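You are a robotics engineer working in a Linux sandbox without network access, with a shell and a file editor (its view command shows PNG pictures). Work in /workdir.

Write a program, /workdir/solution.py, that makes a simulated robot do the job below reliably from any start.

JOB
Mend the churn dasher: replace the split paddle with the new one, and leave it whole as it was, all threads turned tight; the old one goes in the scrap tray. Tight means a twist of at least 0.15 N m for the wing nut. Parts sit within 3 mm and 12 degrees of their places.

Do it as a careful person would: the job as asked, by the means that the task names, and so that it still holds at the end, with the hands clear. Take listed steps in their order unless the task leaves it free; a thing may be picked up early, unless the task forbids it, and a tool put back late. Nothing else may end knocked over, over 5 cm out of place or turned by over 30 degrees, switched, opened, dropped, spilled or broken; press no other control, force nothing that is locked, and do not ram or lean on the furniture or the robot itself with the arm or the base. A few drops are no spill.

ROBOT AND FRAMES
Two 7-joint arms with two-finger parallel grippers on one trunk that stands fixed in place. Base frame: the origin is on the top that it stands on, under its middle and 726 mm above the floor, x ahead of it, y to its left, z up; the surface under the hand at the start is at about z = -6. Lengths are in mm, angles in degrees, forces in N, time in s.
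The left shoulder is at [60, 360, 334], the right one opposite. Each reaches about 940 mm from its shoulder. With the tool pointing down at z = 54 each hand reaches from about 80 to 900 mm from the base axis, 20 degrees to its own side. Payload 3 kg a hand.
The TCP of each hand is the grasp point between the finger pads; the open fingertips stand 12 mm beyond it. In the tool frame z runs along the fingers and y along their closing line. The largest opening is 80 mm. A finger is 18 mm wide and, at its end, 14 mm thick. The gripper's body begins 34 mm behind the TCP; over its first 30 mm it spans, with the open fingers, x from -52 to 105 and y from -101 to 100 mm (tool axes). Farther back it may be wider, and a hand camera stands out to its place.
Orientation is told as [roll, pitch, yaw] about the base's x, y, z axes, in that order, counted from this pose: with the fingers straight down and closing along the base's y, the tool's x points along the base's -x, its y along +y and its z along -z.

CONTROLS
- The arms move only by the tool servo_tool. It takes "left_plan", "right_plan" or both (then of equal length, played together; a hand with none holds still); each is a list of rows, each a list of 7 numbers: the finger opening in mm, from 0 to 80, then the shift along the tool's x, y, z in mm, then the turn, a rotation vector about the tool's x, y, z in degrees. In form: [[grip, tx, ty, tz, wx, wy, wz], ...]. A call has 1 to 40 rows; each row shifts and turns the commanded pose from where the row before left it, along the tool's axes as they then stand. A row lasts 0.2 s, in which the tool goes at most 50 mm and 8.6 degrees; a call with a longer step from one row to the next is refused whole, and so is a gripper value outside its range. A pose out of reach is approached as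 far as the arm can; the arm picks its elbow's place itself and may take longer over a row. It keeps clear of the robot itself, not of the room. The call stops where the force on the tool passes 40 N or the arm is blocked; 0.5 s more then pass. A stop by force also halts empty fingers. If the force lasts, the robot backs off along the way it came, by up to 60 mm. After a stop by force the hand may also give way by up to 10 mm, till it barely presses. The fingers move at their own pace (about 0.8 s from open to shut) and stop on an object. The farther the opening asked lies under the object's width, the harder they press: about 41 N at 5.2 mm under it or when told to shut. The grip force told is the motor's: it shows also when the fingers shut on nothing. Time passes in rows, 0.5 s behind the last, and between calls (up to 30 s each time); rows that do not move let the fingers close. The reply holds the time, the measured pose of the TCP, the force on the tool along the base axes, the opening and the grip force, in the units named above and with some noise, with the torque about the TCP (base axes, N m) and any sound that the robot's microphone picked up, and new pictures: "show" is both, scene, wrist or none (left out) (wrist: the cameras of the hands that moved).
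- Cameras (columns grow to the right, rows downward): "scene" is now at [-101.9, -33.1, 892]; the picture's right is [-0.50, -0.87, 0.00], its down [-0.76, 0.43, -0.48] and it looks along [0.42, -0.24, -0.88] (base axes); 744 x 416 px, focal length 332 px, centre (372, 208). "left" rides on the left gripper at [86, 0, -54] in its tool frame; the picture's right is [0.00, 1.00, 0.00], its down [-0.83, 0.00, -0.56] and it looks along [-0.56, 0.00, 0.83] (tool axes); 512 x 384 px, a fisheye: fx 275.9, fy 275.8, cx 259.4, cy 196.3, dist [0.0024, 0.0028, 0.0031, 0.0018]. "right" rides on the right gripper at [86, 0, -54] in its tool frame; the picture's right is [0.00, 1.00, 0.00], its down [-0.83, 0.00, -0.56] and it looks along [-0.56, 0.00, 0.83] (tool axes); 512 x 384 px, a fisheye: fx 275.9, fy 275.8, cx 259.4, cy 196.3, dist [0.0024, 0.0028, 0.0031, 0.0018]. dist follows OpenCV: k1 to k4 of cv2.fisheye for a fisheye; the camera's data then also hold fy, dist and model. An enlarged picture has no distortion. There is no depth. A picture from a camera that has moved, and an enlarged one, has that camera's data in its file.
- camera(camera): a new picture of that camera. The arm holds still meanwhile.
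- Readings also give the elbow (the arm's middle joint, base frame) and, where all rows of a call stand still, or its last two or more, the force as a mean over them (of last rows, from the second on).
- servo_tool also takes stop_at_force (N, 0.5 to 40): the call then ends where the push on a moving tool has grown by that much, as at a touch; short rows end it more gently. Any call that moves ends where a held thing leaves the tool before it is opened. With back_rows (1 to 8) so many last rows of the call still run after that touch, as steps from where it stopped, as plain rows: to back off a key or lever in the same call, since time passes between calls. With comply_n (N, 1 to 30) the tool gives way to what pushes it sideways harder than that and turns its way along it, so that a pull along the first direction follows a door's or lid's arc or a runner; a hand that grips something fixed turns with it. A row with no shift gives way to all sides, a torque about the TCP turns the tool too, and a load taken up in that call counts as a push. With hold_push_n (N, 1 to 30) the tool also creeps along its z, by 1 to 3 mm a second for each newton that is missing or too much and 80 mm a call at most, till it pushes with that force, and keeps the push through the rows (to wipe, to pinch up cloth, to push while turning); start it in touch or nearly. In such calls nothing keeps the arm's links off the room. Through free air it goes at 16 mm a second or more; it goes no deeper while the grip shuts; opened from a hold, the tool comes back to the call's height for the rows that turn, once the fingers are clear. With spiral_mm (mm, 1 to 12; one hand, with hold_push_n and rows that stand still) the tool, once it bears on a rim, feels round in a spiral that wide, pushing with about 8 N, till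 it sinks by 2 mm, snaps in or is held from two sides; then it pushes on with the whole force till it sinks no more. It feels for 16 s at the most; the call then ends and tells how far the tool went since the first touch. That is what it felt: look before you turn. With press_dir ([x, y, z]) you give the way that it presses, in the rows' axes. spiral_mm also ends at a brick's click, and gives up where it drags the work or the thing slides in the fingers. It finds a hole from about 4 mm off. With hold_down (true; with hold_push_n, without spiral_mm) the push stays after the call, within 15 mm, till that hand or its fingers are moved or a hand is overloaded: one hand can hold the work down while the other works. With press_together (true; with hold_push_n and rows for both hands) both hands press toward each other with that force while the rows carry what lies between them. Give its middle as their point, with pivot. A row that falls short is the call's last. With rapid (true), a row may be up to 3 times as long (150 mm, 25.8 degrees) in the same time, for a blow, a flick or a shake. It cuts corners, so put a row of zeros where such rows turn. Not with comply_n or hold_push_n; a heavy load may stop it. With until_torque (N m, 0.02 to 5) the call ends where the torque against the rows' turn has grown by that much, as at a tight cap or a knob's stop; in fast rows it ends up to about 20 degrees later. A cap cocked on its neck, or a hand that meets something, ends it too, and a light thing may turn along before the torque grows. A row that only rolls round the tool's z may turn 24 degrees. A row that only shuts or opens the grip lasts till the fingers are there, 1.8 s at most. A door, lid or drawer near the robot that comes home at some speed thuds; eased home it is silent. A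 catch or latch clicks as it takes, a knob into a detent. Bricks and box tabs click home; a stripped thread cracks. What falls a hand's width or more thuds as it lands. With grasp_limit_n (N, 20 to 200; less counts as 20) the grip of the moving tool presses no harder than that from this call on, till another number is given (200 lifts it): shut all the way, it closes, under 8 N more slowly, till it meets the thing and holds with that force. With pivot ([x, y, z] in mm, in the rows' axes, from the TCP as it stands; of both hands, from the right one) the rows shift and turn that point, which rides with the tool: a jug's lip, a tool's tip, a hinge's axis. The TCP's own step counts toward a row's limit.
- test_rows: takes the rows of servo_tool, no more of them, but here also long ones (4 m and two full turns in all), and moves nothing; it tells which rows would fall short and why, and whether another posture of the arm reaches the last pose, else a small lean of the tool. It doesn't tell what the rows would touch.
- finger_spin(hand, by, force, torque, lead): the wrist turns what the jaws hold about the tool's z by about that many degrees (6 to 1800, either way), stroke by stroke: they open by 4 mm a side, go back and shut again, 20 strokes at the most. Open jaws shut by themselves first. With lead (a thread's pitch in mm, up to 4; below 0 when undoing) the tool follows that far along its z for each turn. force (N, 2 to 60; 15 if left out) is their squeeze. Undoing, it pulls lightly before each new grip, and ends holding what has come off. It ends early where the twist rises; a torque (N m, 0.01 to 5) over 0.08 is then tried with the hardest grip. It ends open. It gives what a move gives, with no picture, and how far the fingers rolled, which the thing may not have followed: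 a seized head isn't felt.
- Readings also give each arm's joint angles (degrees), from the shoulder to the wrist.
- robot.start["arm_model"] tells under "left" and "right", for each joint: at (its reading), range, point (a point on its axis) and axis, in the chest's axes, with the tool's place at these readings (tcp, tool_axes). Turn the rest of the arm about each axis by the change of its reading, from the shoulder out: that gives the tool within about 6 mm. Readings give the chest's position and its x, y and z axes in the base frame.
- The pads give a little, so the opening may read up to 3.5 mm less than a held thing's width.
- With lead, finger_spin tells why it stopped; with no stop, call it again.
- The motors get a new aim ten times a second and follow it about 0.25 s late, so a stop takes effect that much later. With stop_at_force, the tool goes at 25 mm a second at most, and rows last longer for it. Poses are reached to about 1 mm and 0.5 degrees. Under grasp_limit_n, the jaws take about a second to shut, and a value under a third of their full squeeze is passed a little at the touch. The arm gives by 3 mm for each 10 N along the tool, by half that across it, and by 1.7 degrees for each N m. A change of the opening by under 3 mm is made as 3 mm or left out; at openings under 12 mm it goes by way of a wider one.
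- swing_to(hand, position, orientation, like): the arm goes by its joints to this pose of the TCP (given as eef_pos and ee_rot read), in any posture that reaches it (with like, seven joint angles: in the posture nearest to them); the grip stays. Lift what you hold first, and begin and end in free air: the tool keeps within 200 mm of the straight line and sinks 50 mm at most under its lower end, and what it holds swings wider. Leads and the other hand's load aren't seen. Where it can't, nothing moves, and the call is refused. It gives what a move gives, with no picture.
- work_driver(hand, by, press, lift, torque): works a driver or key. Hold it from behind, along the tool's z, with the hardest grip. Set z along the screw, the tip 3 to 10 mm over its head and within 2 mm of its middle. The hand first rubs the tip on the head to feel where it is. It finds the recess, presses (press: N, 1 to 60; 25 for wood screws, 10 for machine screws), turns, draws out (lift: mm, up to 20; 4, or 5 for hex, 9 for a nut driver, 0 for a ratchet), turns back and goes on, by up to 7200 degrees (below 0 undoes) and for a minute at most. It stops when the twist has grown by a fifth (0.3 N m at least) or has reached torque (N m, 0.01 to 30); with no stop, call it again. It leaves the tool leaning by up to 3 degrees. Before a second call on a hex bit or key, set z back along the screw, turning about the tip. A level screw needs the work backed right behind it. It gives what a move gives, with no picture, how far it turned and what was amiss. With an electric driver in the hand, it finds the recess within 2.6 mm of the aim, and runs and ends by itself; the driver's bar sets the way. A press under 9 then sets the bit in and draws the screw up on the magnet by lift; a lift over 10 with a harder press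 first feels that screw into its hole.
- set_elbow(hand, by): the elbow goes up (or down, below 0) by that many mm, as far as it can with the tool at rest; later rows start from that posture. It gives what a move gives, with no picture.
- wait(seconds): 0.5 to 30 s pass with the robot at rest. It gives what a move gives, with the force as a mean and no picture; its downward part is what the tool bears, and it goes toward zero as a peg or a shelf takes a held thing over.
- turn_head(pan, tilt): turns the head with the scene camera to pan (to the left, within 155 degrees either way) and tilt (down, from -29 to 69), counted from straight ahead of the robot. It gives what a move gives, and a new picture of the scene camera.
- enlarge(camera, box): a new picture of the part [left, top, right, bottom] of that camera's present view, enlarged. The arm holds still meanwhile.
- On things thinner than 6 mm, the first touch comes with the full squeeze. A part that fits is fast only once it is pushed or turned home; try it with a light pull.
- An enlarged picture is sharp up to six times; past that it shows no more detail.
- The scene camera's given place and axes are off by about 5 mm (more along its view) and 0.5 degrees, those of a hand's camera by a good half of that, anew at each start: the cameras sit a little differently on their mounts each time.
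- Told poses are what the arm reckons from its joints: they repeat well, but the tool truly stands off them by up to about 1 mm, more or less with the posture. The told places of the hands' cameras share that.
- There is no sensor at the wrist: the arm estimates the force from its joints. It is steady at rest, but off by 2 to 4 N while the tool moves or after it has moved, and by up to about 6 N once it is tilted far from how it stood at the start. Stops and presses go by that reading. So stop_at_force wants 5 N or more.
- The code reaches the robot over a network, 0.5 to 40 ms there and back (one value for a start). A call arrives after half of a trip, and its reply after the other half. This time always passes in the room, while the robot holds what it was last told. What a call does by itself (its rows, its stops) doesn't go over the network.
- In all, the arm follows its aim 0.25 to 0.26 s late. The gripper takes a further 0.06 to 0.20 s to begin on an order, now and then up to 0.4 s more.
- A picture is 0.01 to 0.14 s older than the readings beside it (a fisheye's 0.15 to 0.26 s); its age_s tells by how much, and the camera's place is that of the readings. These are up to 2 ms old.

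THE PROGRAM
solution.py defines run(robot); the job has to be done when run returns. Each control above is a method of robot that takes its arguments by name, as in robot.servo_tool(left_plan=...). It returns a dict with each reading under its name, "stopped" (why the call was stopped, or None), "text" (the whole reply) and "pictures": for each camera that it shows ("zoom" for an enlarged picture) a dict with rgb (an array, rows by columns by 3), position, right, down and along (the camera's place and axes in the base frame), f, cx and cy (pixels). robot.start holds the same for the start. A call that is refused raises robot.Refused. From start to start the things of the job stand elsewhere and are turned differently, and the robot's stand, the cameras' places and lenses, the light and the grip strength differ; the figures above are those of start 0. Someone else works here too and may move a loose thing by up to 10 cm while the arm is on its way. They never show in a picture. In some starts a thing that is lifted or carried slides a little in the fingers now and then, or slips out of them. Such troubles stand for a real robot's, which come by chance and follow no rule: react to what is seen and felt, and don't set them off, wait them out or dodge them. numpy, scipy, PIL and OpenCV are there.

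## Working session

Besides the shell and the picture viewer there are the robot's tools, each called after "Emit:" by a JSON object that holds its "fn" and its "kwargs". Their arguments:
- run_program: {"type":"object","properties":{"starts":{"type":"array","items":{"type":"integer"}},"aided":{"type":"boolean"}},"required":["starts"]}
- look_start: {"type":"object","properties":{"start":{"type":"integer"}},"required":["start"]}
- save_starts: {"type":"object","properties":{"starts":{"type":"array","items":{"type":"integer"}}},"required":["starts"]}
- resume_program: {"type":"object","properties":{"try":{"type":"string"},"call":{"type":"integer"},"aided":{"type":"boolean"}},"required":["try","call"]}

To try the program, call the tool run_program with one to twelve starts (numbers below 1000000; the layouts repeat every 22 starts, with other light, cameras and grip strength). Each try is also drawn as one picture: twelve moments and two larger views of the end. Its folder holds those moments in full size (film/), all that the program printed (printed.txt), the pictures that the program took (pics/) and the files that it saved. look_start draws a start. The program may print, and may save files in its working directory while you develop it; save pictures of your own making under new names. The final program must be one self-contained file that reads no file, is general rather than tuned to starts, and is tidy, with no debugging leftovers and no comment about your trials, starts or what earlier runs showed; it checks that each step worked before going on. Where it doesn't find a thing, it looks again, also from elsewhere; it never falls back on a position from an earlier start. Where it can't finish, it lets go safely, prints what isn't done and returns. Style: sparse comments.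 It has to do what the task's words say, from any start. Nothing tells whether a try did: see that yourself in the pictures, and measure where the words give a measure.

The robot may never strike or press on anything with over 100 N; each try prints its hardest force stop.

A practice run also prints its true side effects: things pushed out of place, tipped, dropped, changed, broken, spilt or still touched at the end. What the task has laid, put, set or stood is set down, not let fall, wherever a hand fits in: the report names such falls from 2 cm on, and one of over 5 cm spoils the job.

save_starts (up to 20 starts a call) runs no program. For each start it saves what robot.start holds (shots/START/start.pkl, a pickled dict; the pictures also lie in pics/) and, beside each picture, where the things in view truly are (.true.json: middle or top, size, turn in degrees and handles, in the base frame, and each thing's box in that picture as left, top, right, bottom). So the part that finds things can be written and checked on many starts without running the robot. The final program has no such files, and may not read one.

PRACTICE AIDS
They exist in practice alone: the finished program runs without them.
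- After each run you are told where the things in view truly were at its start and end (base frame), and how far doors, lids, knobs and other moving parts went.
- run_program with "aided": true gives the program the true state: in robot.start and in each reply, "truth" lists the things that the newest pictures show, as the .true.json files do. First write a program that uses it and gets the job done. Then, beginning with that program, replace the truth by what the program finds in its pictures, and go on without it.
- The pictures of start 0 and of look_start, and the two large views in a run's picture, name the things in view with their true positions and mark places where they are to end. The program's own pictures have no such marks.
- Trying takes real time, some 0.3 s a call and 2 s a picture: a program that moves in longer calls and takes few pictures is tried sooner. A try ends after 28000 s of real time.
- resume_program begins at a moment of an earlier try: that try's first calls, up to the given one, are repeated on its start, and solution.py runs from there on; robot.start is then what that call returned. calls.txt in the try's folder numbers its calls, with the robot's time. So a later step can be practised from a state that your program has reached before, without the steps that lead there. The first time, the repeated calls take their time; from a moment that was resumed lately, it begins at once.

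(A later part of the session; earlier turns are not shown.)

```bash
cd /workdir; cat src/25_fit.py src/30_shapes.py src/35_spot.py src/40_things.py
```

```text
class Shape:
    """The edges that a thing shows in a picture, and the solids that fill it."""

    def __init__(self, solids=(), spacing=1.5):
        self.solids, self.spacing = list(solids), spacing
        self.points, self.tangents, self.barrels = np.zeros((0, 3)), np.zeros((0, 3)), []

    def add(self, points, tangents):
        self.points = np.vstack([self.points, points])
        self.tangents = np.vstack([self.tangents, np.broadcast_to(tangents, points.shape)])
        return self

    def path(self, *corners):
        for a, b in zip(np.array(corners[:-1], float), np.array(corners[1:], float)):
            count = max(1, int(norm(b - a) / self.spacing))
            self.add(a + np.outer((np.arange(count) + 1) / (count + 1), b - a), unit(b - a))
        return self

    def circle(self, radius, z, T=np.eye(4)):
        a = np.linspace(0, 2 * np.pi, max(20, int(2 * np.pi * radius / self.spacing)), endpoint=False)
        ring = np.c_[np.cos(a), np.sin(a), 0 * a]
        return self.add(apply(T, radius * ring + z * Z), np.cross(Z, ring) @ T[:3, :3].T)

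    def barrel(self, radius, low, high):
        self.barrels.append((np.eye(4), radius, low, high))
        return self

    def join(self, other, T=np.eye(4)):
        self.solids += placed(T, other.solids)
        self.barrels += [(T @ own, *rest) for own, *rest in other.barrels]
        return self.add(apply(T, other.points), other.tangents @ T[:3, :3].T)

    def seen(self, view, T, blockers=()):
        """The unhidden edge points and their tangents, in the shape's own frame."""
        eye = apply(inverse(T), view.eye)
        outline = Shape(spacing=self.spacing).add(self.points, self.tangents)
        for own, radius, low, high in self.barrels:
            toward = apply(inverse(own), eye) * (1, 1, 0)
            if norm(toward) > 1.5 * radius:
                for side in (1, -1):
                    rim = turn(Z, side * np.degrees(np.arccos(radius / norm(toward)))) @ unit(toward) * radius
                    outline.path(*apply(own, [rim + low * Z, rim + high * Z]))
        rays = unit(eye - outline.points)
        keep = view.inside(view.pixels(apply(T, outline.points)), 4) & (norm(np.cross(rays, outline.tangents)) > 0.3)
        points, tangents = outline.points[keep], outline.tangents[keep]
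        probes = points[:, None] + rays[keep, None] * np.geomspace(0.8, 120, 28)[:, None]
        free = distance(probes, self.solids + placed(inverse(T), blockers)).min(1, initial=1) > -0.05
        return points[free], tangents[free]


def edge_profiles(view, pixels, normals, reach, step):
    """Along each normal: the offsets tried, how clear an edge lies at each, and its exact offset."""
    offsets = np.arange(-np.ceil(reach / step) - 2, np.ceil(reach / step) + 3) * step
    blur = max(0.8, step)
    image = cv2.GaussianBlur(view.rgb, (0, 0), blur)
    line = pixels[:, None] + offsets[:, None] * normals[:, None]
    along = 2 * blur * normals[:, None, ::-1] * (1, -1)
    before, middle, after = (view.sample(line + k * along, image) for k in (-1, 0, 1))
    rise = norm(np.gradient(before + middle + after, axis=1)) * blur / (3 * step)
    skew = norm(after - before) / 4
    left, right = np.roll(rise, 1, 1), np.roll(rise, -1, 1)
    peak = (rise > left) & (rise >= right) & (rise > 1.8 * skew)
    peak[:, [0, -1]] = False
    exact = offsets + step * peak * (right - left) / (2 * np.maximum(2 * rise - left - right, 1e-6))
    return offsets, peak * rise**2 / (rise**2 + 6.0**2), exact


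def moved(T, pivot, twist):
    R = turn(twist[3:], 1)
    return frame(pivot + twist[:3] - R @ pivot, R) @ T


def freedom(slides=(), turns=()):
    """The ways in which a fit may move a shape: each vector as long as the search, in mm or degrees."""
    return np.array([np.r_[v, 0, 0, 0] for v in slides] + [np.r_[0, 0, 0, w] for w in turns], float)


def fit(view, shape, T, ways, blockers=(), rough=False):
    """Lays the shape's edges on the picture's. Returns the pose and the share of edges that match."""
    rng = np.random.default_rng(0)

    def measure():
        world = apply(T, points)
        pivot, pixels = world.mean(0), view.pixels(world)
        normals = unit(view.pixels(apply(T, points + 0.1 * tangents)) - pixels)[:, ::-1] * (1, -1)
        flow = [view.pixels(apply(moved(T, pivot, way / 100), points)) - pixels for way in ways]
        return pivot, pixels, normals, 100 * (np.array(flow) * normals).sum(-1).T

    wander = np.inf
    for _ in range(2 if rough else 4):
        points, tangents = shape.seen(view, T, blockers)
        if len(points) < 16:
            return T, 0.0
        pivot, pixels, normals, J = measure()
        _, effect, modes = np.linalg.svd(J / np.sqrt(len(J)), full_matrices=False)
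        extent = np.minimum(1 if wander == np.inf else 0.7, wander / np.maximum(effect, 1e-6))
        modes = modes * extent[:, None]
        gain = J @ modes.T
        width = max(1.0, (effect * extent).max() / 7)
        offsets, clear, _ = edge_profiles(view, pixels, normals, norm(gain).max() * 1.5 + 2 * width, width / 2)
        table = ndimage.grey_dilation(clear, structure=-(np.arange(-3, 4)[None] / 4) ** 2)
        table[:, [0, -1]] = 0
        trials = rng.uniform(-1, 1, (400 * len(ways), len(ways)))
        for spread in (0.2, 0.1, 0.05, 0.02):
            bins = np.clip(np.rint((trials @ gain.T - offsets[0]) / (width / 2)), 0, len(offsets) - 1).astype(int)
            worth = table[np.arange(len(J)), bins].mean(1) - 0.005 * (trials**2).sum(1)
            best = trials[np.argsort(-worth)[:20]]
            trials = np.vstack([best, np.repeat(best, 20, 0) + rng.normal(0, spread, (400, len(ways)))])
        T = moved(T, pivot, best[0] @ modes @ ways)
        wander = 2.5 * width
        if width == 1.0:
            break
    points, tangents = shape.seen(view, T, blockers)
    if len(points) < 16:
        return T, 0.0
    for width in (2.5, 2.0, 1.5, 1.5):
        pivot, pixels, normals, J = measure()
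        _, clear, exact = edge_profiles(view, pixels, normals, 3 * width, 0.5)
        trust = clear * np.exp(-0.5 * (exact / width) ** 2)
        weight, miss = trust.max(1), exact[np.arange(len(J)), trust.argmax(1)]
        change = np.linalg.solve((J.T * weight) @ J + np.eye(len(ways)), J.T @ (weight * miss))
        T = moved(T, pivot, change @ ways)
    return T, float(weight.mean())




def best_fit(view, shape, starts, ways, blockers=()):
    rough = sorted((fit(view, shape, T, ways, blockers, True) for T in starts), key=lambda found: -found[1])
    return max((fit(view, shape, T, ways * 0.6, blockers) for T, _ in rough[:3]), key=lambda found: found[1])
def finger_shape(opening):
    shape = Shape(spacing=0.8)
    outlines = [((8.7, 9.35, -5), (8.7, 9.35, 7)), ((8.7, 14.25, -5), (8.7, 14.2, 7)),
                ((6.5, 1, 11.45), (6.5, 12, 11.75)), ((-8.7, 0.5, -5.3), (-8.7, 7, -5.45)),
                ((-8, -0.4, -5.7), (-3, -0.4, -5.7)), ((-8, 7.95, -5.7), (8, 7.95, -5.7)),
                ((9, 17.6, -9), (10, 23.95, -20))]
    for side in (1, -1):
        for outline in outlines:
            shape.path(*[(x, side * (opening / 2 + y), z) for x, y, z in outline])
    return shape.join(Shape(spacing=3).path((17.4, -24, -35), (17.4, 24, -35)))


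def hand_solids(opening):
    solids = [block((-19, 19), (-102, 102), (-95, -34))]
    for side in (1, -1):
        for x, y, z in ((9.5, (0.2, 15), (-7, 12.5)), (10, (7, 21), (-17, -5)), (11, (10, 26), (-35, -15))):
            solids.append(block((-x, x), side * (opening / 2 + np.array(y)), z))
    return solids


def paddle_shape():
    shape = Shape([block((-46, 46), (-4, 4), (0, 36)), block((-9.9, 9.9), (-9.9, 9.9), (0, 36))], 2.0)
    quarter = [(0, 9.9), (9.9, 9.9), (9.9, 4), (46, 4), (46, 0)]
    for sx in (1, -1):
        for sy in (1, -1):
            for z in (0, 36):
                shape.path(*[(sx * x, sy * y, z) for x, y in quarter])
                shape.join(Shape(spacing=1).path((0, sy * 4.45, z), (sx * 4.45, sy * 4.45, z), (sx * 4.45, 0, z)))
                shape.join(Shape(spacing=1).path((sx * 46, 0, z), (sx * 46, sy * 4, z)))
            for x, y in quarter[1::2]:
                shape.path((sx * x, sy * y, 0), (sx * x, sy * y, 36))
            shape.circle(5, 4, frame((sx * 29, 0, 18), turn(X, 90 * sy)))
    return shape


def ring_shape(radius, bore, height, bevel=0.6):
    shape = Shape([drum(radius - bevel, (0, height)), drum(radius, (bevel, height - bevel))])
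    for face, edge in ((0, bevel), (height, height - bevel)):
        shape.circle(radius, edge).circle(radius - bevel, face).circle(bore + bevel, face)
    return shape.barrel(radius, bevel, height - bevel)


def nut_shape():
    shape = ring_shape(8.0, 3.35, 12)
    for sx in (1, -1):
        for y in (1.5, -1.5):
            for line in (((8.3, 3.3), (18.3, 9.8)), ((14.8, 19.1), (7.6, 12.4))):
                shape.path(*[(sx * x, y, z) for x, z in line])
        shape.path((sx * 19.1, 0, 11.5), (sx * 19.1, 0, 17.5))
        shape.solids.append(block((-7, 6.5), (-1.5, 1.5), (-3.4, 3.4), frame((sx * 12, 0, 11.3), turn(Y, -39 * sx))))
    return shape


def tip_shape():
    shape = Shape([drum(2.8, (161, TIP - 1.7)), drum(2, (161, TIP))], 0.5)
    return shape.circle(2, TIP).circle(3, TIP - 1.7).barrel(2.85, 165, TIP - 2)


def shaft_shape():
    shape = Shape([block((-4, 4), (-4, 4), (80, 161.4))]).join(tip_shape())
    for x in (4, -4):
        for y in (4, -4):
            shape.join(Shape(spacing=3).path((x, y, 82), (x, y, 161)))
    return shape


def stand_shape():
    shape = Shape([block((-108, 108), (-50, 50), (0, 14)), drum(56, (0, 69)), block((0, 145), (-24, 24), (0, 56)),
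                   drum(11, (69, 80))], 5.0)
    return shape.circle(55, 70).circle(52.5, 70).join(shaft_shape())


def tray_shape():
    shape = Shape([block((-80, 80), (-55, 55), (0, 4))], 4.0)
    for side in (1, -1):
        for x, y in ((80, 55), (77, 52)):
            shape.path((side * x, -42, 35), (side * x, 42, 35)).path((-67, side * y, 35), (67, side * y, 35))
        shape.solids += [block((side * 77, side * 80), (-55, 55), (0, 35)),
                         block((-80, 80), (side * 52, side * 55), (0, 35))]
    return shape


BOARD = frame((0, -95, 0), turn(X, 61))
LEAFLET = [block((-225, 225), (-10, 315), (-25, 15), BOARD), block((-225, 225), (-95, 110), (0, 15)),
           block((-225, 225), (30, 110), (0, 240))]


def lattice(xs, ys, z):
    return [(x, y, z) for x in xs for y in ys]


class Overview:
    """A whole picture, with each pixel's colour taken relative to the table's."""

    def __init__(self, view, table, solids, balls, near):
        self.view, self.table, self.near = view, table, near
        self.grid = np.dstack(np.meshgrid(*map(np.arange, view.size)))
        self.ground = view.on_level(self.grid, table)[..., :2]
        self.free = ~self.covered(solids, balls)
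        far = norm(self.ground - near)[self.free]
        colours = np.log(cv2.GaussianBlur(view.rgb, (0, 0), 0.7) + 4)
        red, green, blue = np.moveaxis(colours - np.median(colours[self.free][far <= np.quantile(far, 0.3)], 0), 2, 0)
        self.light, self.pale, self.green = green, blue - red, green - red

    def covered(self, solids, balls=()):
        rays = self.view.rays(self.grid[2::4, 2::4]).astype(np.float32)
        hit, depth = np.zeros(rays.shape[:2], bool), np.full(rays.shape[:2], 25.0)
        for _ in range(40):
            gap = distance(self.view.eye + rays * depth[..., None], solids)
            hit |= gap < 3
            depth += np.clip(gap, 4, 300)
        for centre, radius in zip(*balls):
            span = norm(centre - self.view.eye)
            if span > radius + 20:
                hit |= rays @ (centre - self.view.eye) > np.sqrt(span**2 - (1.15 * radius) ** 2)
        return cv2.resize(np.uint8(hit), self.view.size, interpolation=cv2.INTER_NEAREST) > 0

    def match(self, evidence, on, off):
        """The pose on the table that best puts the marks on onto the evidence and the marks off beside it."""
        spots = self.ground[(evidence > 0) & self.free & (norm(self.ground) < 1200)]
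        if len(spots) < 50:
            return None, 0.0
        marks = np.vstack([on, off])
        weights = np.r_[np.full(len(on), 0.5 / len(on)), np.full(len(off), -0.5 / len(off))]
        evidence = cv2.GaussianBlur(np.float32(np.clip(evidence, -1, 1) * self.free), (0, 0), 1.5)
        rng, scale = np.random.default_rng(0), np.array([marks[:, 0].max(), marks[:, 0].max(), 1.5])
        trials = np.c_[rng.choice(spots, 30000), rng.uniform(0, 7, 30000)] + rng.normal(0, scale / 2, (30000, 3))
        for spread in (0.15, 0.1, 0.06, 0.03, 0.015, 0.01):
            flat = (marks[:, 0] + 1j * marks[:, 1]) * np.exp(1j * trials[:, 2:]) + trials[:, :1] + 1j * trials[:, 1:2]
            pixels = self.view.pixels(np.dstack([flat.real, flat.imag, 0 * flat.real + marks[:, 2] + self.table]))
            worth = (self.view.sample(pixels, evidence) * self.view.inside(pixels)) @ weights
            best = trials[np.argsort(-worth)[:int(1000 * spread)]]
            trials = np.vstack([best, np.resize(best, (4000, 3)) + rng.normal(0, spread * scale, (4000, 3))])
        return frame((*best[0, :2], self.table), turn(Z, np.degrees(best[0, 2]))), worth.max()

    def tray(self):
        xs, ys = np.linspace(-70, 70, 6), np.linspace(-46, 46, 5)
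        return self.match(5 * (self.pale - 0.65), lattice(xs, ys, 33),
                          lattice(xs, (-68, 68), 33) + lattice((-93, 93), ys, 33))

    def leaflet(self):
        paper = ndimage.minimum_filter(self.light + np.minimum(self.pale, 0.4), 3)
        gutters = lattice((-195, -105, 0, 105, 195), (20, 110, 240), 0) + lattice((40, 110, 180), (285,), 0)
        drawings = lattice((-150, -50, 50, 150), (200,), 0) + lattice((50, 150), (55, 70), 0)
        around = lattice(np.linspace(-190, 190, 5), (-15,), 0) + lattice((-228, 228), (10, 60, 120, 180), 0)
        return self.match(3 * (paper - 0.4), apply(BOARD, gutters), apply(BOARD, drawings + around))

    def wall_votes(self):
        """Points on the table's level, and whether each shows the wall's colour."""
        keep = (self.free & (norm(self.ground) < 1100))[::5, ::5]
        return self.ground[::5, ::5][keep], ((self.green > 0.09) & (self.green > 0.58 * self.pale))[::5, ::5][keep]

    def bare(self):
        groove = ndimage.black_tophat(self.light, 7) > 0.16
        return self.free & (abs(self.light) < 0.6) & (abs(self.pale) < 0.2) & (abs(self.green) < 0.09) & ~groove

    def specks(self, strength, size):
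        """The middles of patches, about size mm across, that stand out by their strength; the clearest first."""
        span = size * self.view.f[0] / (self.view.eye[2] - self.table)
        standing = ndimage.white_tophat(np.maximum(strength, 0), int(50 * span / size))
        weight = np.clip(standing - 0.8, 0, 2) * self.free * (norm(self.ground) < 1350)
        labels, count = ndimage.label(ndimage.distance_transform_edt(weight == 0) < span / 6)
        index = np.arange(1, count + 1)
        middles = np.reshape(ndimage.center_of_mass(weight > 0, labels, index), (-1, 2))[:, ::-1]
        sizes = [max(s.stop - s.start for s in box) for box in ndimage.find_objects(labels)]
        worth = np.minimum(ndimage.sum(weight, labels, index), span**2 / 10)
        worth /= 1 + (norm(self.view.on_level(middles, self.table)[:, :2] - self.near) / 350) ** 2
        return [middles[i] for i in np.argsort(-worth) if 0.3 < sizes[i] / span < 2.6]

    def wood(self):
        return np.minimum(self.light / 0.35, 1 + self.green / 0.03) - np.maximum(self.pale - 0.08, 0) / 0.08

    def dark(self):
        return -self.light / 0.35

    def white(self):
        return np.minimum(self.light / 0.3, self.pale / 0.13)

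    def brass(self):
        return -self.pale / 0.18

    def steel(self):
        return np.maximum(abs(self.light - ndimage.uniform_filter(self.light, 31)) / 0.2, self.pale / 0.1)


def wall_solids(points, votes):
    """The half of the room that lies beyond the wall, if one is in view."""
    best, solids = 150, []
    for yaw in range(0, 360, 2):
        depth = points @ turn(Z, yaw)[:2, 0]
        order = np.argsort(-depth)
        tally = np.cumsum(np.where(votes[order], 1, -1)) * (depth[order] > 100)
        if tally.max() > best:
            best, start = tally.max(), depth[order][tally.argmax()] - 30
            solids = [block((start, 3000), (-3000, 3000), (-800, 2000), frame(R=turn(Z, yaw)))]
    return solids


class Thing:
    """Something on the table. pose is None while its place is unknown or it is in a hand."""

    def __init__(self, name, shape):
        self.name, self.shape, self.pose, self.round = name, shape, None, False
        self.size, _, self.height = np.ptp(shape.points, axis=0)
        self.good_fit = 0.55 if self.size > 60 else GOOD_FIT

    def solids(self):
        return [] if self.pose is None else placed(self.pose, self.shape.solids)


class Part(Thing):
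    """seat is its pose on the dasher, where it may be turned by any of turns. When it has fallen over it
    lies in one of the ways in fallen, and gets back on its foot by being set down in the way propped."""

    def __init__(self, name, shape, tint, seat, turns, grasps, fallen, propped):
        super().__init__(name, shape)
        self.tint, self.seat, self.grasps, self.fallen, self.propped = tint, seat, grasps, fallen, propped
        self.turns = [frame(R=turn(Z, yaw)) for yaw in turns]
        self.middle = self.height / 2 * Z
        self.flips = [np.eye(4), frame(2 * self.middle, turn(X, 180))]

    def resting(self, point, R):
        """Its pose with the axes R, its middle over the point and its lowest edge at the point's level."""
        return frame(point - (*(R @ self.middle)[:2], (self.shape.points @ R[2]).min()), R)


# T is the tool's pose in the part's frame once it holds it, and take the pose in which it closes on it.
Grasp = namedtuple("Grasp", "T take width opening cost")


def grasps(yaws, lean, back, height, width, cost, base=np.eye(4)):
    poses = [base @ frame(turn(Z, yaw) @ (-back, 0, height), aim(yaw, lean)) for yaw in yaws]
    return [Grasp(T, T, width, width + 24, cost) for T in poses]


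def paddle(name, tint, seat):
    ends = (0, 180)
    hub = grasps(ends, 0, 0, 29, 20, 0) + grasps(ends, 40, 0, 27, 20, 0) + grasps(ends, 0, 0, 39, 20, 2)
    wing = grasps(ends, 25, 27, 28, 8, 0.5) + grasps(ends, 45, 29, 28, 8, 0.5) + grasps(ends, 0, 30, 28, 8, 1.5)
    corner = grasps(ends, 0, 40, 39, 8, 3) + grasps(ends, 25, 41, 37, 8, 3) + grasps(ends, 50, 42, 32, 8, 3)
    tipping = [grasp._replace(take=frame(3 * Z, turn(X, roll)) @ grasp.T, opening=52, cost=grasp.cost + 5)
               for grasp in hub[:2] + wing[:2] for roll in (20, -20)]
    flat = [grasp for lean in (-20, 0) for grasp in grasps(ends, lean, 0, 5, 36, 2, frame(18 * Z, turn(X, -90)))]
    return Part(name, paddle_shape(), tint, seat, ends, hub + wing + corner + tipping + flat,
                [turn(X, 90), turn(Y, 90)], turn(Y, 90))


def ring(name, tint, bore, height, seat):
    yaws = range(0, 360, 30)
    part = Part(name, ring_shape(11.95, bore, height), tint, seat, yaws,
                grasps(yaws, 45, 0, 15, 24, 0) + grasps(yaws, 0, 0, 14, 24, 1.5) + grasps([0], 70, 4, 10, 24, 3),
                [turn(Y, 90)], turn(Y, 25))
    part.round = True
    return part


def wing_nut(seat):
    skew = (25, -25, 155, 205)
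    boss = grasps((0, 180), 0, 0, 14, 16, 0) + grasps(skew, 0, 0, 14, 16, 1.5) + grasps((0, 180, *skew), 45, 0, 15, 16, 3)
    tips = grasps((90, -90), 0, 0, 15, 38, 4) + grasps((90, -90), 45, 0, 17, 38, 4)
    nut = Part("wing nut", nut_shape(), Overview.steel, seat, range(0, 360, 30),
               [grasp._replace(opening=50) for grasp in boss] + tips,
               [turn(X, 90) @ turn(Z, roll) for roll in (-20, 20)], turn(X, 25))
    nut.flips = [np.eye(4)]
    return nut
```

```bash
cd /workdir; cat src/50_arm.py src/60_room.py
```

```text
def row(step):
    return (*step[:3, 3], *rotvec(step[:3, :3]))


class Camera:
    def __init__(self, robot, name):
        self.robot, self.name, self.fix = robot, name, np.eye(4)
        self.lens = View(robot.start["pictures"][name])

    def view(self):
        return View(self.robot.camera(camera=self.name)["pictures"][self.name], self.fix)

    def zoom(self, points, border):
        """An enlarged picture of the points, with so many mm around them."""
        pixels = self.lens.pixels(points)
        pad = border * self.lens.f[0] / norm(np.mean(points, 0) - self.lens.eye)
        side = min(np.ptp(pixels, axis=0).max() + 2 * pad, self.lens.size[1])
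        corner = np.clip((pixels.min(0) + pixels.max(0) - side) / 2, 0, self.lens.size - side)
        box = [int(v) for v in (*corner, *(corner + side))]
        return View(self.robot.enlarge(camera=self.name, box=box)["pictures"]["zoom"], self.fix)


class Arm(Camera):
    """One arm with its gripper and hand camera. A held part is load, at the pose held in the tool's frame."""

    def __init__(self, robot, name):
        super().__init__(robot, name)
        self.kin = Kinematics(robot.start, name)
        self.mount = inverse(self.told_pose(robot.start)) @ self.lens.T
        self.rest, self.opening, self.load, self.held, self.calibrated = np.array(REST, float), 80, None, None, False
        self.read(robot.start)
        self.goal, self.shunned = self.q, []

    def told_pose(self, reply):
        R = Rotation.from_euler("xyz", reply[self.name + "_ee_rot"], degrees=True).as_matrix()
        return frame(reply[self.name + "_eef_pos"], R @ DOWN)

    def read(self, reply):
        """Takes over the readings and tells why the call stopped, if it did."""
        self.T = self.told_pose(reply)
        self.lens.T = self.T @ self.mount
        self.q, self.force, self.moment, self.width = (
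            np.array(reply[f"{self.name}_{key}"]) for key in ("joint angles", "force", "moment", "grip_width"))
        if self.load and self.width < 3:
            part, self.load = self.load, None
            raise Setback(f"the {part.name} slipped out of the fingers", part)
        if "out of reach" in reply["text"]:
            raise Setback(f"the {self.name} arm fell short")
        return reply["stopped"]

    def rows(self, steps, **options):
        plan = [[float(v) for v in (self.opening, *step)] for step in steps]
        for first in range(0, len(plan), 40):
            stopped = self.read(self.robot.servo_tool(**{self.name + "_plan": plan[first:first + 40]}, **options))
            if stopped:
                return stopped

    def go(self, T, pace=25.0, **options):
        """Moves straight to the pose T, by pace mm a row."""
        step = inverse(self.T) @ T
        shift, twist = step[:3, 3], rotvec(step[:3, :3])
        count = int(max(norm(shift) / pace, norm(twist) / 6)) + 1
        return self.rows([(*(turn(twist, -i / count) @ shift / count), *(twist / count)) for i in range(count)],
                         **options)

    def move(self, T):
        if self.go(T):
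            raise Setback(f"the {self.name} arm was stopped on its way")

    def feel(self, T, pace=5.0, force=9):
        """Moves toward the pose T; true if something touched first."""
        return bool(self.go(T, pace, stop_at_force=force))

    def roll(self, angle, pace=23.0, **options):
        """Rolls the tool, which points down, anticlockwise as seen from above."""
        count = int(abs(angle) / pace) + 1
        return self.rows([(0, 0, 0, 0, 0, -angle / count)] * count, **options)

    def wind(self, pivot, angle, **options):
        """Turns the tool about an upright thread through the pivot."""
        count = int(abs(angle) / 8) + 1
        step = inverse(self.T) @ moved(self.T, pivot, np.r_[PITCH / 360 * Z, Z] * angle / count)
        return self.rows([row(step)] * count, **options)

    def grip(self, opening, force=GRIP):
        self.opening = opening
        self.rows([np.zeros(6)], grasp_limit_n=force)

    def swing(self, q):
        T = self.kin.frames(q)[-1][0]
        with warnings.catch_warnings(action="ignore"):
            angles = Rotation.from_matrix(T[:3, :3] @ DOWN).as_euler("xyz", degrees=True)
        try:
            stopped = self.read(self.robot.swing_to(hand=self.name, position=T[:3, 3].tolist(),
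                                                    orientation=angles.tolist(), like=q.tolist()))
        except self.robot.Refused:
            poses = self.kin.frames(np.linspace(self.q, q, int(np.abs(q - self.q).sum() / 3) + 2))[-1]
            stopped = self.rows([row(inverse(a) @ b) for a, b in zip(poses, poses[1:])])
        if stopped:
            raise Setback(f"the {self.name} arm was stopped on its way")

    def settle(self):
        self.read(self.robot.wait(seconds=0.5))

    def twist(self):
        """The torque on the tool about the upright, as the mean of several readings."""
        return np.mean([self.robot.wait(seconds=0.5)[self.name + "_moment"][2] for _ in range(5)])

    def zoom(self, points, border):
        self.settle()
        return super().zoom(points, border)

    def calibrate(self):
        """Finds where the hand camera truly sits from its picture of the fingers."""
        self.grip(50)
        fingers = finger_shape(50)
        view = self.zoom(apply(self.T, fingers.points), 6)
        fingers = finger_shape(self.width)
        seen, score = fit(view, fingers, self.T, freedom(8 * np.eye(3), [unit(self.T[:3, 3] - view.eye)]))
        log("calibrate", self.name, score, seen[:3, 3] - self.T[:3, 3])
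        if score > 0.55:
            self.fix, self.calibrated = inverse(view.T) @ self.T @ inverse(seen) @ view.T, True

    def blockers(self):
        load = placed(self.held, self.load.shape.solids) if self.load else []
        return placed(self.T, hand_solids(self.width) + load)


ROBOT_SOLIDS = [
    drum(53, (-10, 50)), drum(36, (0, 92)), block((-95, 74), (-26, 26), (90, 108)),
    drum(22, (100, 125), frame(-65 * X)), drum(25, (0, 800), frame((-2, 0, 100), turn(Y, -11.2))),
    *[block((-100, 167), (y - 114, y + 114), (-10, 147)) for y in (360, -360)],
]
HEAD = block((-230, -70), (-80, 80), (820, 960))
WORK_MARGINS = np.array([0, 10, 25, 25, 18, 10, 10])
TRAVEL_MARGINS = np.array([0, 12, 35, 35, 30, 28, 22])


def finger_balls(opening):
    tips = [(x, y, z, 4.5) for x in (4.5, -4.5) for y in (4.5, 10) for z in (7.5, -1)]
    return [(x, side * (opening / 2 + y), z, r) for side in (1, -1)
            for x, y, z, r in tips + [(0, 14, -12, 10), (0, 18, -26, 12)]]


def load_balls(part, held):
    return [(*point, 2) for point in apply(held, part.shape.points[::12])]


def ball_gaps(centres, radii, others, other_radii):
    """For each ball of each posture, the gap to the nearest of the other balls."""
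    squares = (centres**2).sum(-1)[..., None] - 2 * centres @ others.swapaxes(-1, -2) + (others**2).sum(-1)[..., None, :]
    return (np.sqrt(np.maximum(squares, 0)) - other_radii).min(-1) - radii


class Space:
    """What one arm has to keep clear of, and the ways that it can take."""

    def __init__(self, arm, solids, other_balls):
        self.arm, self.kin, self.solids, self.other_balls = arm, arm.kin, [*solids, *ROBOT_SOLIDS, HEAD], other_balls

    def gaps(self, centres, radii):
        return np.minimum(distance(centres, self.solids) - radii, ball_gaps(centres, radii, *self.other_balls))

    def clearance(self, q, extra=(), last_link=6):
        """The gap around each ball of each posture, and the balls' links."""
        centres, radii, links = self.kin.balls(q, extra)
        keep, base = (links > 0) & (links <= last_link), links <= 1
        own = ball_gaps(centres[:, keep], radii[keep], centres[:, base], radii[base]) + 999 * (links[keep] < 5)
        return np.minimum(self.gaps(centres[:, keep], radii[keep]), own), links[keep]

    def room(self, q, last_link=5):
        gaps, links = self.clearance(q, (), last_link)
        return (gaps - WORK_MARGINS[links]).min(1)

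    def hand_cost(self, poses, opening, leeway=0):
        """The price of having the hand at these poses, or None if it does not fit."""
        balls = np.array(LINK_BALLS[-1] + finger_balls(opening), float)
        gaps = self.gaps(np.array([apply(T, balls[:, :3]) for T in poses]), balls[:, 3]).min(0) + leeway
        body = gaps[:len(LINK_BALLS[-1])].min()
        return 6 / body if body > 3 and gaps.min() > 0.5 else None

    def postures(self, poses, opening, first=None, leeway=0):
        """The postures at the first pose from which the arm can follow the others, with their costs."""
        base = self.hand_cost(poses, opening, leeway)
        if base is None:
            return np.zeros((0, 7)), np.zeros(0)
        q = first = self.kin.postures(poses[0]) if first is None else first
        cost = np.zeros(len(q))
        for T in poses:
            if len(q):
                before, (q, miss) = q, self.kin.follow(q, T)
                room, slack = self.room(q), self.kin.slack(q)
                good = (miss < 1) & (room > -2 * leeway)
                strain = 20 / (abs(room) + 10) + 24 / (slack + 3) + (np.abs(q - before)[:, :6].max(1) / 25) ** 2
                first, q, cost = first[good], q[good], np.maximum(cost, base + strain)[good]
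        return first, cost

    def confirm(self, poses, opening):
        """Makes sure that the arm, as it stands now, can follow the poses."""
        if not len(self.postures(poses, opening, self.arm.q[None], 2.5)[0]):
            raise Setback(f"the {self.arm.name} arm has no room to go on from here")

    def route(self, goal, extra):
        """Postures that lead from the present one to the goal in straight, clear swings."""
        ends = np.array([self.arm.q, goal])
        at_ends, links = self.clearance(ends, extra)
        least = np.minimum(at_ends * 0.6, at_ends - 1)

        def clear(a, b):
            q = np.linspace(a, b, int(np.abs(b - a).max() / 1.5) + 2)
            away = np.abs(q[:, None] - ends).max(2, keepdims=True)
            needed = np.minimum(TRAVEL_MARGINS[links], (least + np.maximum(away - 8, 0)).min(1))
            return all((self.clearance(q[::k], extra)[0] >= needed[::k]).all() for k in (7, 1))

        if clear(*ends):
            return [goal]
        tools = self.kin.frames(ends)[-1]
        for top in tools[:, 2, 3].max() + np.array([0, 50, 120, 220]):
            vias = [self.kin.follow(q, shifted(T, (top - T[2, 3]) * Z))[0][0] for q, T in zip(ends, tools)]
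            path = [ends[0], *vias, goal]
            if self.kin.slack(np.array(vias)).min() > 6 and all(map(clear, path, path[1:])):
                break
        else:
            path = self.explore(ends, clear)
        path = [a + share * (b - a) for a, b in zip(path, path[1:]) for share in (0, 1 / 3, 2 / 3)] + [goal]
        here, kept = 0, []
        while here < len(path) - 1:
            here = next((i for i in range(len(path) - 1, here, -1) if clear(path[here], path[i])), here + 1)
            kept.append(path[here])
        return kept

    def explore(self, ends, clear):
        """Grows a tree of clear swings from each end until the two meet."""
        rng = np.random.default_rng(len(self.arm.shunned))
        trees = [[[q]] for q in ends]
        for attempt in range(1500):
            q = rng.normal(ends[0] + rng.uniform() * (ends[1] - ends[0]), min(15 + attempt / 5, 70))
            q = np.clip(q, self.kin.low + 10, self.kin.high - 10)
            if self.kin.frames(q)[-1][0, 2, 3] < 250:
                continue
            reached = []
            for tree in trees:
                branch = min(tree, key=lambda branch: norm(branch[-1] - q) + 15 * len(branch))
                if clear(q, branch[-1]):
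                    tree.append(branch + [q])
                    reached.append(branch)
            if len(reached) == 2:
                return reached[0] + [q] + reached[1][::-1]
        raise Setback(f"the {self.arm.name} arm finds no clear way")
```

```bash
cd /workdir; cat src/70_bench.py src/80_plan.py
```

```text
class Bench:
    """What is known of the table and the things on it, and the looks that keep it up to date."""

    def __init__(self, robot):
        self.robot, self.head = robot, Camera(robot, "scene")
        self.arms = [Arm(robot, "left"), Arm(robot, "right")]
        self.stand, self.tray = Thing("dasher", stand_shape()), Thing("scrap tray", tray_shape())
        self.old = paddle("split paddle", Overview.dark, frame(80 * Z))
        self.new = paddle("new paddle", Overview.wood, frame(80 * Z))
        self.nut = wing_nut(frame(173.5 * Z))
        above = [ring("spacer", Overview.white, 6.1, 14, frame(115.7 * Z)),
                 paddle("upper paddle", Overview.wood, frame(129.6 * Z, turn(Z, 90))),
                 ring("brass collar", Overview.brass, 3.3, 8, frame(165.5 * Z)), self.nut]
        self.stack, self.whole = [self.old, *above], [self.new, *above]
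        self.things = [self.stand, self.tray, self.old, *self.whole]
        self.table, self.leaflets, self.walls, self.spots = 0.0, [], [], np.zeros((0, 3))

    def solids(self, *but):
        boards = [solid for T in self.leaflets for solid in placed(T, LEAFLET)]
        return boards + [solid for thing in self.things if thing not in but for solid in thing.solids()]

    def space(self, arm, *but, resting=True):
        other = self.arms[arm is self.arms[0]]
        centres, radii, _ = other.kin.balls(other.rest if resting else other.q, finger_balls(other.width))
        top = block((-3000, 3000), (-3000, 3000), (self.table - 900, self.table))
        return Space(arm, [*self.solids(*but), *self.walls, top], (centres[0], radii))

    def overview(self, view, *but, near=(150, 0)):
        balls = [arm.kin.balls(arm.q) for arm in self.arms]
        solids = ROBOT_SOLIDS + self.solids(*but)
        for arm in self.arms:
            solids += arm.blockers()
        return Overview(view, self.table, solids, (np.vstack([b[0][0] for b in balls]), np.r_[balls[0][1], balls[1][1]]),
                        near)

    def face(self, pan):
        self.head.lens = View(self.robot.turn_head(pan=float(pan), tilt=69)["pictures"]["scene"])
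        return self.head.lens

    def tip(self):
        return apply(self.stand.pose, TIP * Z)

    def on_shaft(self, pose):
        return norm(pose[:2, 3] - self.stand.pose[:2, 3]) < 6

    def way_in(self, part, pose, grip):
        """Tool poses from free air down to the grip. At the shaft it starts to one side, to see the tip."""
        T = pose @ grip
        if not self.on_shaft(pose):
            return [shifted(T, rise * Z) for rise in (70, 30, 0)]
        rise = self.tip()[2] + 16 - pose[2, 3]
        aside = (20 * T[:3, 1] - 20 * np.cross(Z, T[:3, 1]) + 6 * Z) * (part is not self.nut)
        return [shifted(T, rise * Z + aside)] + [shifted(T, share * rise * Z) for share in (1, 0.5, 0)]

    def dasher(self):
        shape = Shape().join(self.stand.shape)
        for part in self.stack:
            shape.join(part.shape, part.seat if part.pose is None else inverse(self.stand.pose) @ part.pose)
        return shape

    def put_dasher(self, T):
        for part in self.stack:
            part.pose = T @ (part.seat if part.pose is None else inverse(self.stand.pose) @ part.pose)
        self.stand.pose, self.table = T, T[2, 3]

    def survey(self):
        """Finds the dasher, the tray, the obstacles and the bare table with the head camera."""
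        views, trays, boards = {}, [], []
        for pan in (90, -90, 0, 150, -150):
            views[pan] = self.face(pan)
            seen = self.overview(views[pan])
            trays.append(seen.tray())
            boards.append(seen.leaflet())
            if 0 in views and min(max(score for _, score in found) for found in (trays, boards)) > 0.65:
                break
        T, score = max(trays, key=lambda found: found[1])
        self.tray.pose = T if score > 0.45 else None
        for T, score in sorted(boards, key=lambda found: -found[1]):
            if score > 0.5 and all(norm(T[:3, 3] - other[:3, 3]) > 350 for other in self.leaflets):
                self.leaflets.append(T)
        log("survey", *[s for _, s in trays + boards])
        votes = [self.overview(view).wall_votes() for view in views.values()]
        self.walls = wall_solids(*map(np.concatenate, zip(*votes)))
        if not any(self.spot_dasher(self.overview(self.face(pan))) for pan in PANS):
            raise Trouble("the dasher is nowhere to be seen")
        any(self.spot(self.new, self.head, self.face(pan), self.stand.pose[:2, 3]) for pan in PANS)
        self.find_spots(self.overview(views[0]))
        self.choose_rests()

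    def spot_dasher(self, seen):
        """Looks closely at each patch of light wood until one is the dasher's upper paddle."""
        for pixel in seen.specks(seen.wood(), 100)[:8]:
            T = frame(seen.view.on_level(pixel, self.table + 158) - 158 * Z)
            close = self.head.zoom(apply(T, [0 * Z, TIP * Z]), 85)
            for _ in range(2):
                starts = [T @ frame(R=turn(Z, yaw)) for yaw in range(0, 180, 30)]
                T, score = best_fit(close, self.dasher(), starts, freedom([25 * X, 25 * Y], [18 * Z]), ROBOT_SOLIDS)
            log("dasher", T[:3, 3], score)
            if score > 0.5:
                marks = [lattice(side * np.arange(95, 135, 5), (-9, 0, 9), 35) for side in (1, -1)]
                colours = seen.view.sample(seen.view.pixels(apply(T, marks)))
                crank_side = np.argmax((colours[..., 0] - colours[..., 1]).max(1))
                self.put_dasher(T @ frame(R=turn(Z, 180 * crank_side)))
                return True
        return False

    def spot(self, thing, camera, view, near):
        """Searches a whole picture for a loose thing, and takes its pose from a closer look."""
        if thing is self.tray:
            T, score = self.overview(view, near=near).tray()
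            log("spot tray", score)
            thing.pose = T if score > 0.6 else None
            return score > 0.6
        seen = self.overview(view, self.tray, near=near)
        for pixel in seen.specks(thing.tint(seen), thing.size)[:5]:
            point = view.on_level(pixel, self.table + 0.6 * thing.height) - 0.6 * thing.height * Z
            close = camera.zoom([point + thing.middle], thing.size / 2 + 30)
            starts = [thing.resting(point, turn(Z, yaw) @ R) for R in (np.eye(3), *thing.fallen)
                      for yaw in range(0, 360 if thing is self.nut else 180, 30)]
            reach = 5 + thing.size / 5
            T, score = best_fit(close, thing.shape, starts, freedom([reach * X, reach * Y, 5 * Z], [18 * Z]),
                                ROBOT_SOLIDS + self.solids() + [s for arm in self.arms for s in arm.blockers()])
            log("spot", thing.name, camera.name, T[:3, 3], T[2, :3], score)
            if score > 0.55:
                thing.pose = T
                return True
        return False

    def find_spots(self, seen):
        """Lists bare places to put parts down, each with how far it lies outside what surely is table."""
        corners = [(0, 0)] + [apply(T, half * (x, y, 0))[:2] for T, half, _ in self.solids()
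                              if T[2, 3] < 30 and norm(T[:3, 3] - self.stand.pose[:3, 3]) < 750
                              for x in (1, -1) for y in (1, -1)]
        hull = cv2.convexHull(np.float32(corners))
        grid = np.dstack(np.meshgrid(np.arange(-300, 800, 3.0), np.arange(-800, 800, 3.0), self.table))
        pixels = seen.view.pixels(grid)
        bare = seen.view.sample(pixels, np.float32(seen.bare())) * seen.view.inside(pixels)
        clean = ndimage.uniform_filter(bare, 27) > 0.985
        spots = [(x, y, -cv2.pointPolygonTest(hull, (x, y), True)) for x, y, _ in grid[::9, ::9][clean[::9, ::9]]]
        self.spots = np.reshape([spot for spot in spots if spot[2] < 110], (-1, 3))

    def parking(self, part, R=np.eye(3)):
        """Poses in which the part could stand on the table, each with its price."""
        points = self.spots * (1, 1, 0) + (self.table + 15) * Z
        loose = distance(points, self.solids(part, self.stand, *self.stack))
        fixed = distance(points, [*ROBOT_SOLIDS, *self.stand.solids(), *self.walls])
        prices = (norm(points - self.stand.pose[:3, 3]) / 120 + np.maximum(self.spots[:, 2], 0) / 40
                  + np.maximum(100 - loose, 0) / 35 + np.maximum(90 - fixed, 0) / 30)
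        return [(prices[i], part.resting(points[i] - 15 * Z, self.stand.pose[:3, :3] @ turn(Z, yaw) @ R))
                for i in np.argsort(prices) if min(loose[i], fixed[i]) > part.size / 2 + 25 for yaw in range(0, 360, 45)]

    def in_tray(self, part):
        """Poses in which the part could stand or lie in the tray, each with its price."""
        return [(abs(x) / 20 + abs(skew) / 35, self.tray.pose @ part.resting(np.array([x, 0, 4]), turn(Z, end + skew) @ R))
                for R in (np.eye(3), turn(X, 90), turn(X, -90)) for x in (0, 18, -18)
                for end in (0, 180) for skew in (0, 35, -35)]

    def choose_rests(self):
        """Has each arm rest with its shoulder turned out of the way of the dasher."""
        for arm in self.arms:
            facing = arm.kin.sign[0] * heading(self.stand.pose[:3, 3] - arm.kin.shoulder)
            postures = np.array([REST, (facing, -35, 0, 60, 0, 110, 0), (facing, -15, 0, 50, 0, 110, 0)], float)
            centres, radii, links = arm.kin.balls(postures)
            gaps = (norm(centres[..., :2] - self.stand.pose[:2, 3]) - radii)[:, links <= 1].min(1)
            worth = np.minimum(gaps, 135) - np.arange(3) - 999 * (self.space(arm).room(postures, 6) < 10)
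            arm.rest = postures[worth.argmax()]

    def locate(self, arm):
        """Takes the dasher's place and heading from a hand camera that sees all of it."""
        T = self.stand.pose
        for reach in (20, 6):
            view = arm.zoom(apply(T, [70 * Z, TIP * Z]), 65)
            T, score = fit(view, self.dasher(), T, reach * freedom([X, Y, Z], [Z / 2]), arm.blockers())
            log("locate", score, T[:3, 3], heading(T[:3, 0]))
        if score > 0.5:
            self.put_dasher(T)
        return score > 0.5

    def sight_shaft(self, arm):
        """Trims the dasher's place to where this arm, as it stands, sees the tip. Returns the picture."""
        view = arm.zoom([self.tip()], 32)
        ray = unit(view.eye - self.tip())
        slides = [X, Y, Z] if ray[2] < 0.9 else [X, Y]
        T, score = fit(view, self.dasher(), self.stand.pose, 3 * freedom(slides, [Z]), arm.blockers())
        log("shaft", score, T[:3, 3], heading(T[:3, 0]), len(slides))
        T = frame((T if score > 0.3 else self.stand.pose)[:3, 3], self.stand.pose[:3, :3])
        across = unit(np.cross(ray, view.T[:3, :2].T))
        closer, score = fit(view, tip_shape(), T, freedom(1.5 * across), arm.blockers() + self.solids(self.stand))
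        log("tip", score, closer[:3, 3] - T[:3, 3])
        self.put_dasher(closer if score > GOOD_FIT else T)
        return view

    def sight(self, arm, thing, reach):
        """Corrects a thing's pose from a close look by this arm's camera; false if it is not there."""
        view = arm.zoom(apply(thing.pose, thing.shape.points), reach + 6)
        turns = [] if thing.round and abs(thing.pose[2, 2]) > 0.9 else [min(reach, 12) * Z]
        ways = freedom([reach * X, reach * Y, min(reach, 5) * Z], turns)
        T, score = fit(view, thing.shape, thing.pose, ways, arm.blockers() + self.solids(thing))
        log("sight", thing.name, score, T[:3, 3] - thing.pose[:3, 3], wrap(heading(T[:3, 0]) - heading(thing.pose[:3, 0])))
        thing.pose = T if score > thing.good_fit else None
        return thing.pose is not None

    def inspect(self, arm):
        """Measures how the part lies in the fingers."""
        axes, part, expected = arm.T[:3, :3].T, arm.load, arm.T @ arm.held
        view = arm.zoom(apply(expected, part.shape.points), 14)
        ways = freedom(axes * [[8], [1.5], [8]], [15 * axes[1]] + [35 * expected[:3, 2]] * (part is self.nut))
        T, score = fit(view, part.shape, expected, ways, placed(arm.T, hand_solids(arm.width)))
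        log("held", part.name, score, (inverse(expected) @ T)[:3, 3], rotvec((inverse(expected) @ T)[:3, :3]))
        if score >= GOOD_FIT:
            arm.held = inverse(arm.T) @ T
        return score >= GOOD_FIT

    def sight_nut(self, arm):
        """Measures how the wing nut stands on the thread; false if it is not there."""
        view = self.sight_shaft(arm)
        starts = [self.stand.pose @ shifted(self.nut.seat, 3 * Z) @ spin for spin in self.nut.turns[:6]]
        T, score = best_fit(view, self.nut.shape, starts, freedom([0.3 * X, 0.3 * Y, 5 * Z], [18 * Z]), arm.blockers())
        log("nut", score, T[:3, 3] - self.stand.pose[:3, 3], heading(T[:3, 0]))
        self.nut.pose = T if score >= GOOD_FIT else None
        return score >= GOOD_FIT

    def misfit(self, part):
        return norm(apply(part.pose, part.middle) - apply(self.stand.pose @ part.seat, part.middle))

    def realign(self, shift):
        """Passes a correction of the dasher's place on to the other things that the head camera found."""
        for thing in (self.tray, self.new):
            if thing.pose is not None:
                thing.pose = shifted(thing.pose, shift)
        self.leaflets = [shifted(T, shift) for T in self.leaflets]
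        self.spots += shift * (1, 1, 0)
        self.choose_rests()


Plan = namedtuple("Plan", "cost arm grasp source pick target place", defaults=[None] * 6)


class Planner:
    """Chooses the arm, the grasp and the postures for taking a part from where it is to a target."""

    def __init__(self, bench, part):
        self.bench, self.part, self.known = bench, part, {}
        self.spaces = {arm: bench.space(arm, part) for arm in bench.arms}

    def cheapest(self, arm, poses, opening, q):
        key = arm, poses[0].tobytes(), len(poses)
            self.known[key] = self.spaces[arm].postures(poses, opening)
        postures, costs = self.known[key]
        costs = costs + np.abs(postures - q) @ (3, 3, 3, 2, 2, 1, 1) / 600
        costs = costs + sum(2.0 * (np.abs(postures - bad).max(1) < 25) for bad in arm.shunned)
        return (costs.min(), postures[costs.argmin()]) if len(costs) else (np.inf, None)

    def reach(self, arm, pose, grasp, q, taking=False):
        poses = self.bench.way_in(self.part, pose, grasp.take if taking else grasp.T)
        if taking and grasp.take is not grasp.T and self.bench.on_shaft(pose):
            return np.inf, None
        if self.part is self.bench.nut and self.bench.on_shaft(pose):
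            if grasp.width > 20 or grasp.T[2, 2] > -0.94:
                return np.inf, None
            poses += [moved(poses[-1], pose[:3, 3], np.r_[0, 0, 0, yaw * Z]) for yaw in (45, 92, 30, -30, -92)]
        return self.cheapest(arm, poses, grasp.opening, q)

    def picks(self):
        for arm in self.bench.arms:
            if arm.load is self.part:
                return [Plan(0, arm, Grasp(inverse(arm.held), None, arm.width, arm.width + 24, 0), None, arm.q)]
        plans = []
        for arm, other in zip(self.bench.arms, self.bench.arms[::-1]):
            change = 1.5 * (np.abs(other.q - other.rest).max() > 25)
            for grasp, flip in product(self.part.grasps, self.part.flips):
                cost, q = self.reach(arm, self.part.pose @ flip, grasp, arm.q, True)
                if q is not None:
                    plans.append(Plan(cost + grasp.cost + change, arm, grasp, self.part.pose @ flip, q))
        return sorted(plans, key=lambda plan: plan.cost)

    def direct(self, targets, useful=lambda target: True):
        """The cheapest way to one of the priced targets with a single grasp, or None."""
        options = []
        for pick in self.picks():
            closing = pick.arm.kin.frames(pick.pick)[-1][0, :3, 1]
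            options += [(pick.cost + price + 0.4 * norm(target[:3, :3] @ pick.grasp.T[:3, 1] - closing), pick, target)
                        for price, target in targets]
        best, patience = Plan(np.inf), 40
        for bound, pick, target in sorted(options, key=lambda option: option[0])[:4000]:
            patience -= best.arm is not None
            if bound + 1 > best.cost or not patience:
                break
            cost, q = self.reach(pick.arm, target, pick.grasp, pick.pick)
            if bound + cost < best.cost and useful(target):
                best = pick._replace(cost=bound + cost, target=target, place=q)
        return best if best.arm else None

    def toward(self, targets):
        """A way to a target, or else to a place on the table from which another grasp gets there."""
        plan = self.direct(targets)
        if plan is None or plan.cost > 14:
            finishers = [(arm, grasp) for arm in self.bench.arms for grasp in self.part.grasps
                         if any(self.reach(arm, target, grasp, arm.q)[0] < 8 for _, target in targets[:60])]
            relay = finishers and self.direct(self.bench.parking(self.part), lambda pose: any(
                self.reach(arm, pose, grasp, arm.q, True)[0] + grasp.cost < 5 for arm, grasp in finishers))
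            plan = relay or plan
        if not plan:
            raise Trouble(f"no hand can bring the {self.part.name} to its place")
        return plan

    def at_nut(self):
        """The arm, its posture and the middle of the half turn in which it works the nut."""
        grasp, plans = self.part.grasps[0], []
        for arm, spin in product(self.bench.arms, self.part.turns):
            cost, q = self.reach(arm, self.part.pose @ spin, grasp, arm.q)
            plans.append(Plan(cost, arm, grasp, self.part.pose @ spin, q))
        best = min(plans, key=lambda plan: plan.cost)
        if best.pick is None:
            raise Trouble("no hand can turn the wing nut")
        return best

    def vantage(self, point, span, yaws, leans):
        """An arm and a posture in which its camera looks at the point from span mm away."""
        plans = []
        for arm, yaw, lean in product(self.bench.arms, yaws, leans):
            R = aim(yaw, lean)
            cost, q = self.cheapest(arm, [frame(point - R @ apply(arm.mount, span * Z), R)], 80, arm.q)
            plans.append(Plan(cost, arm, pick=q))
        return min(plans, key=lambda plan: plan.cost)
```

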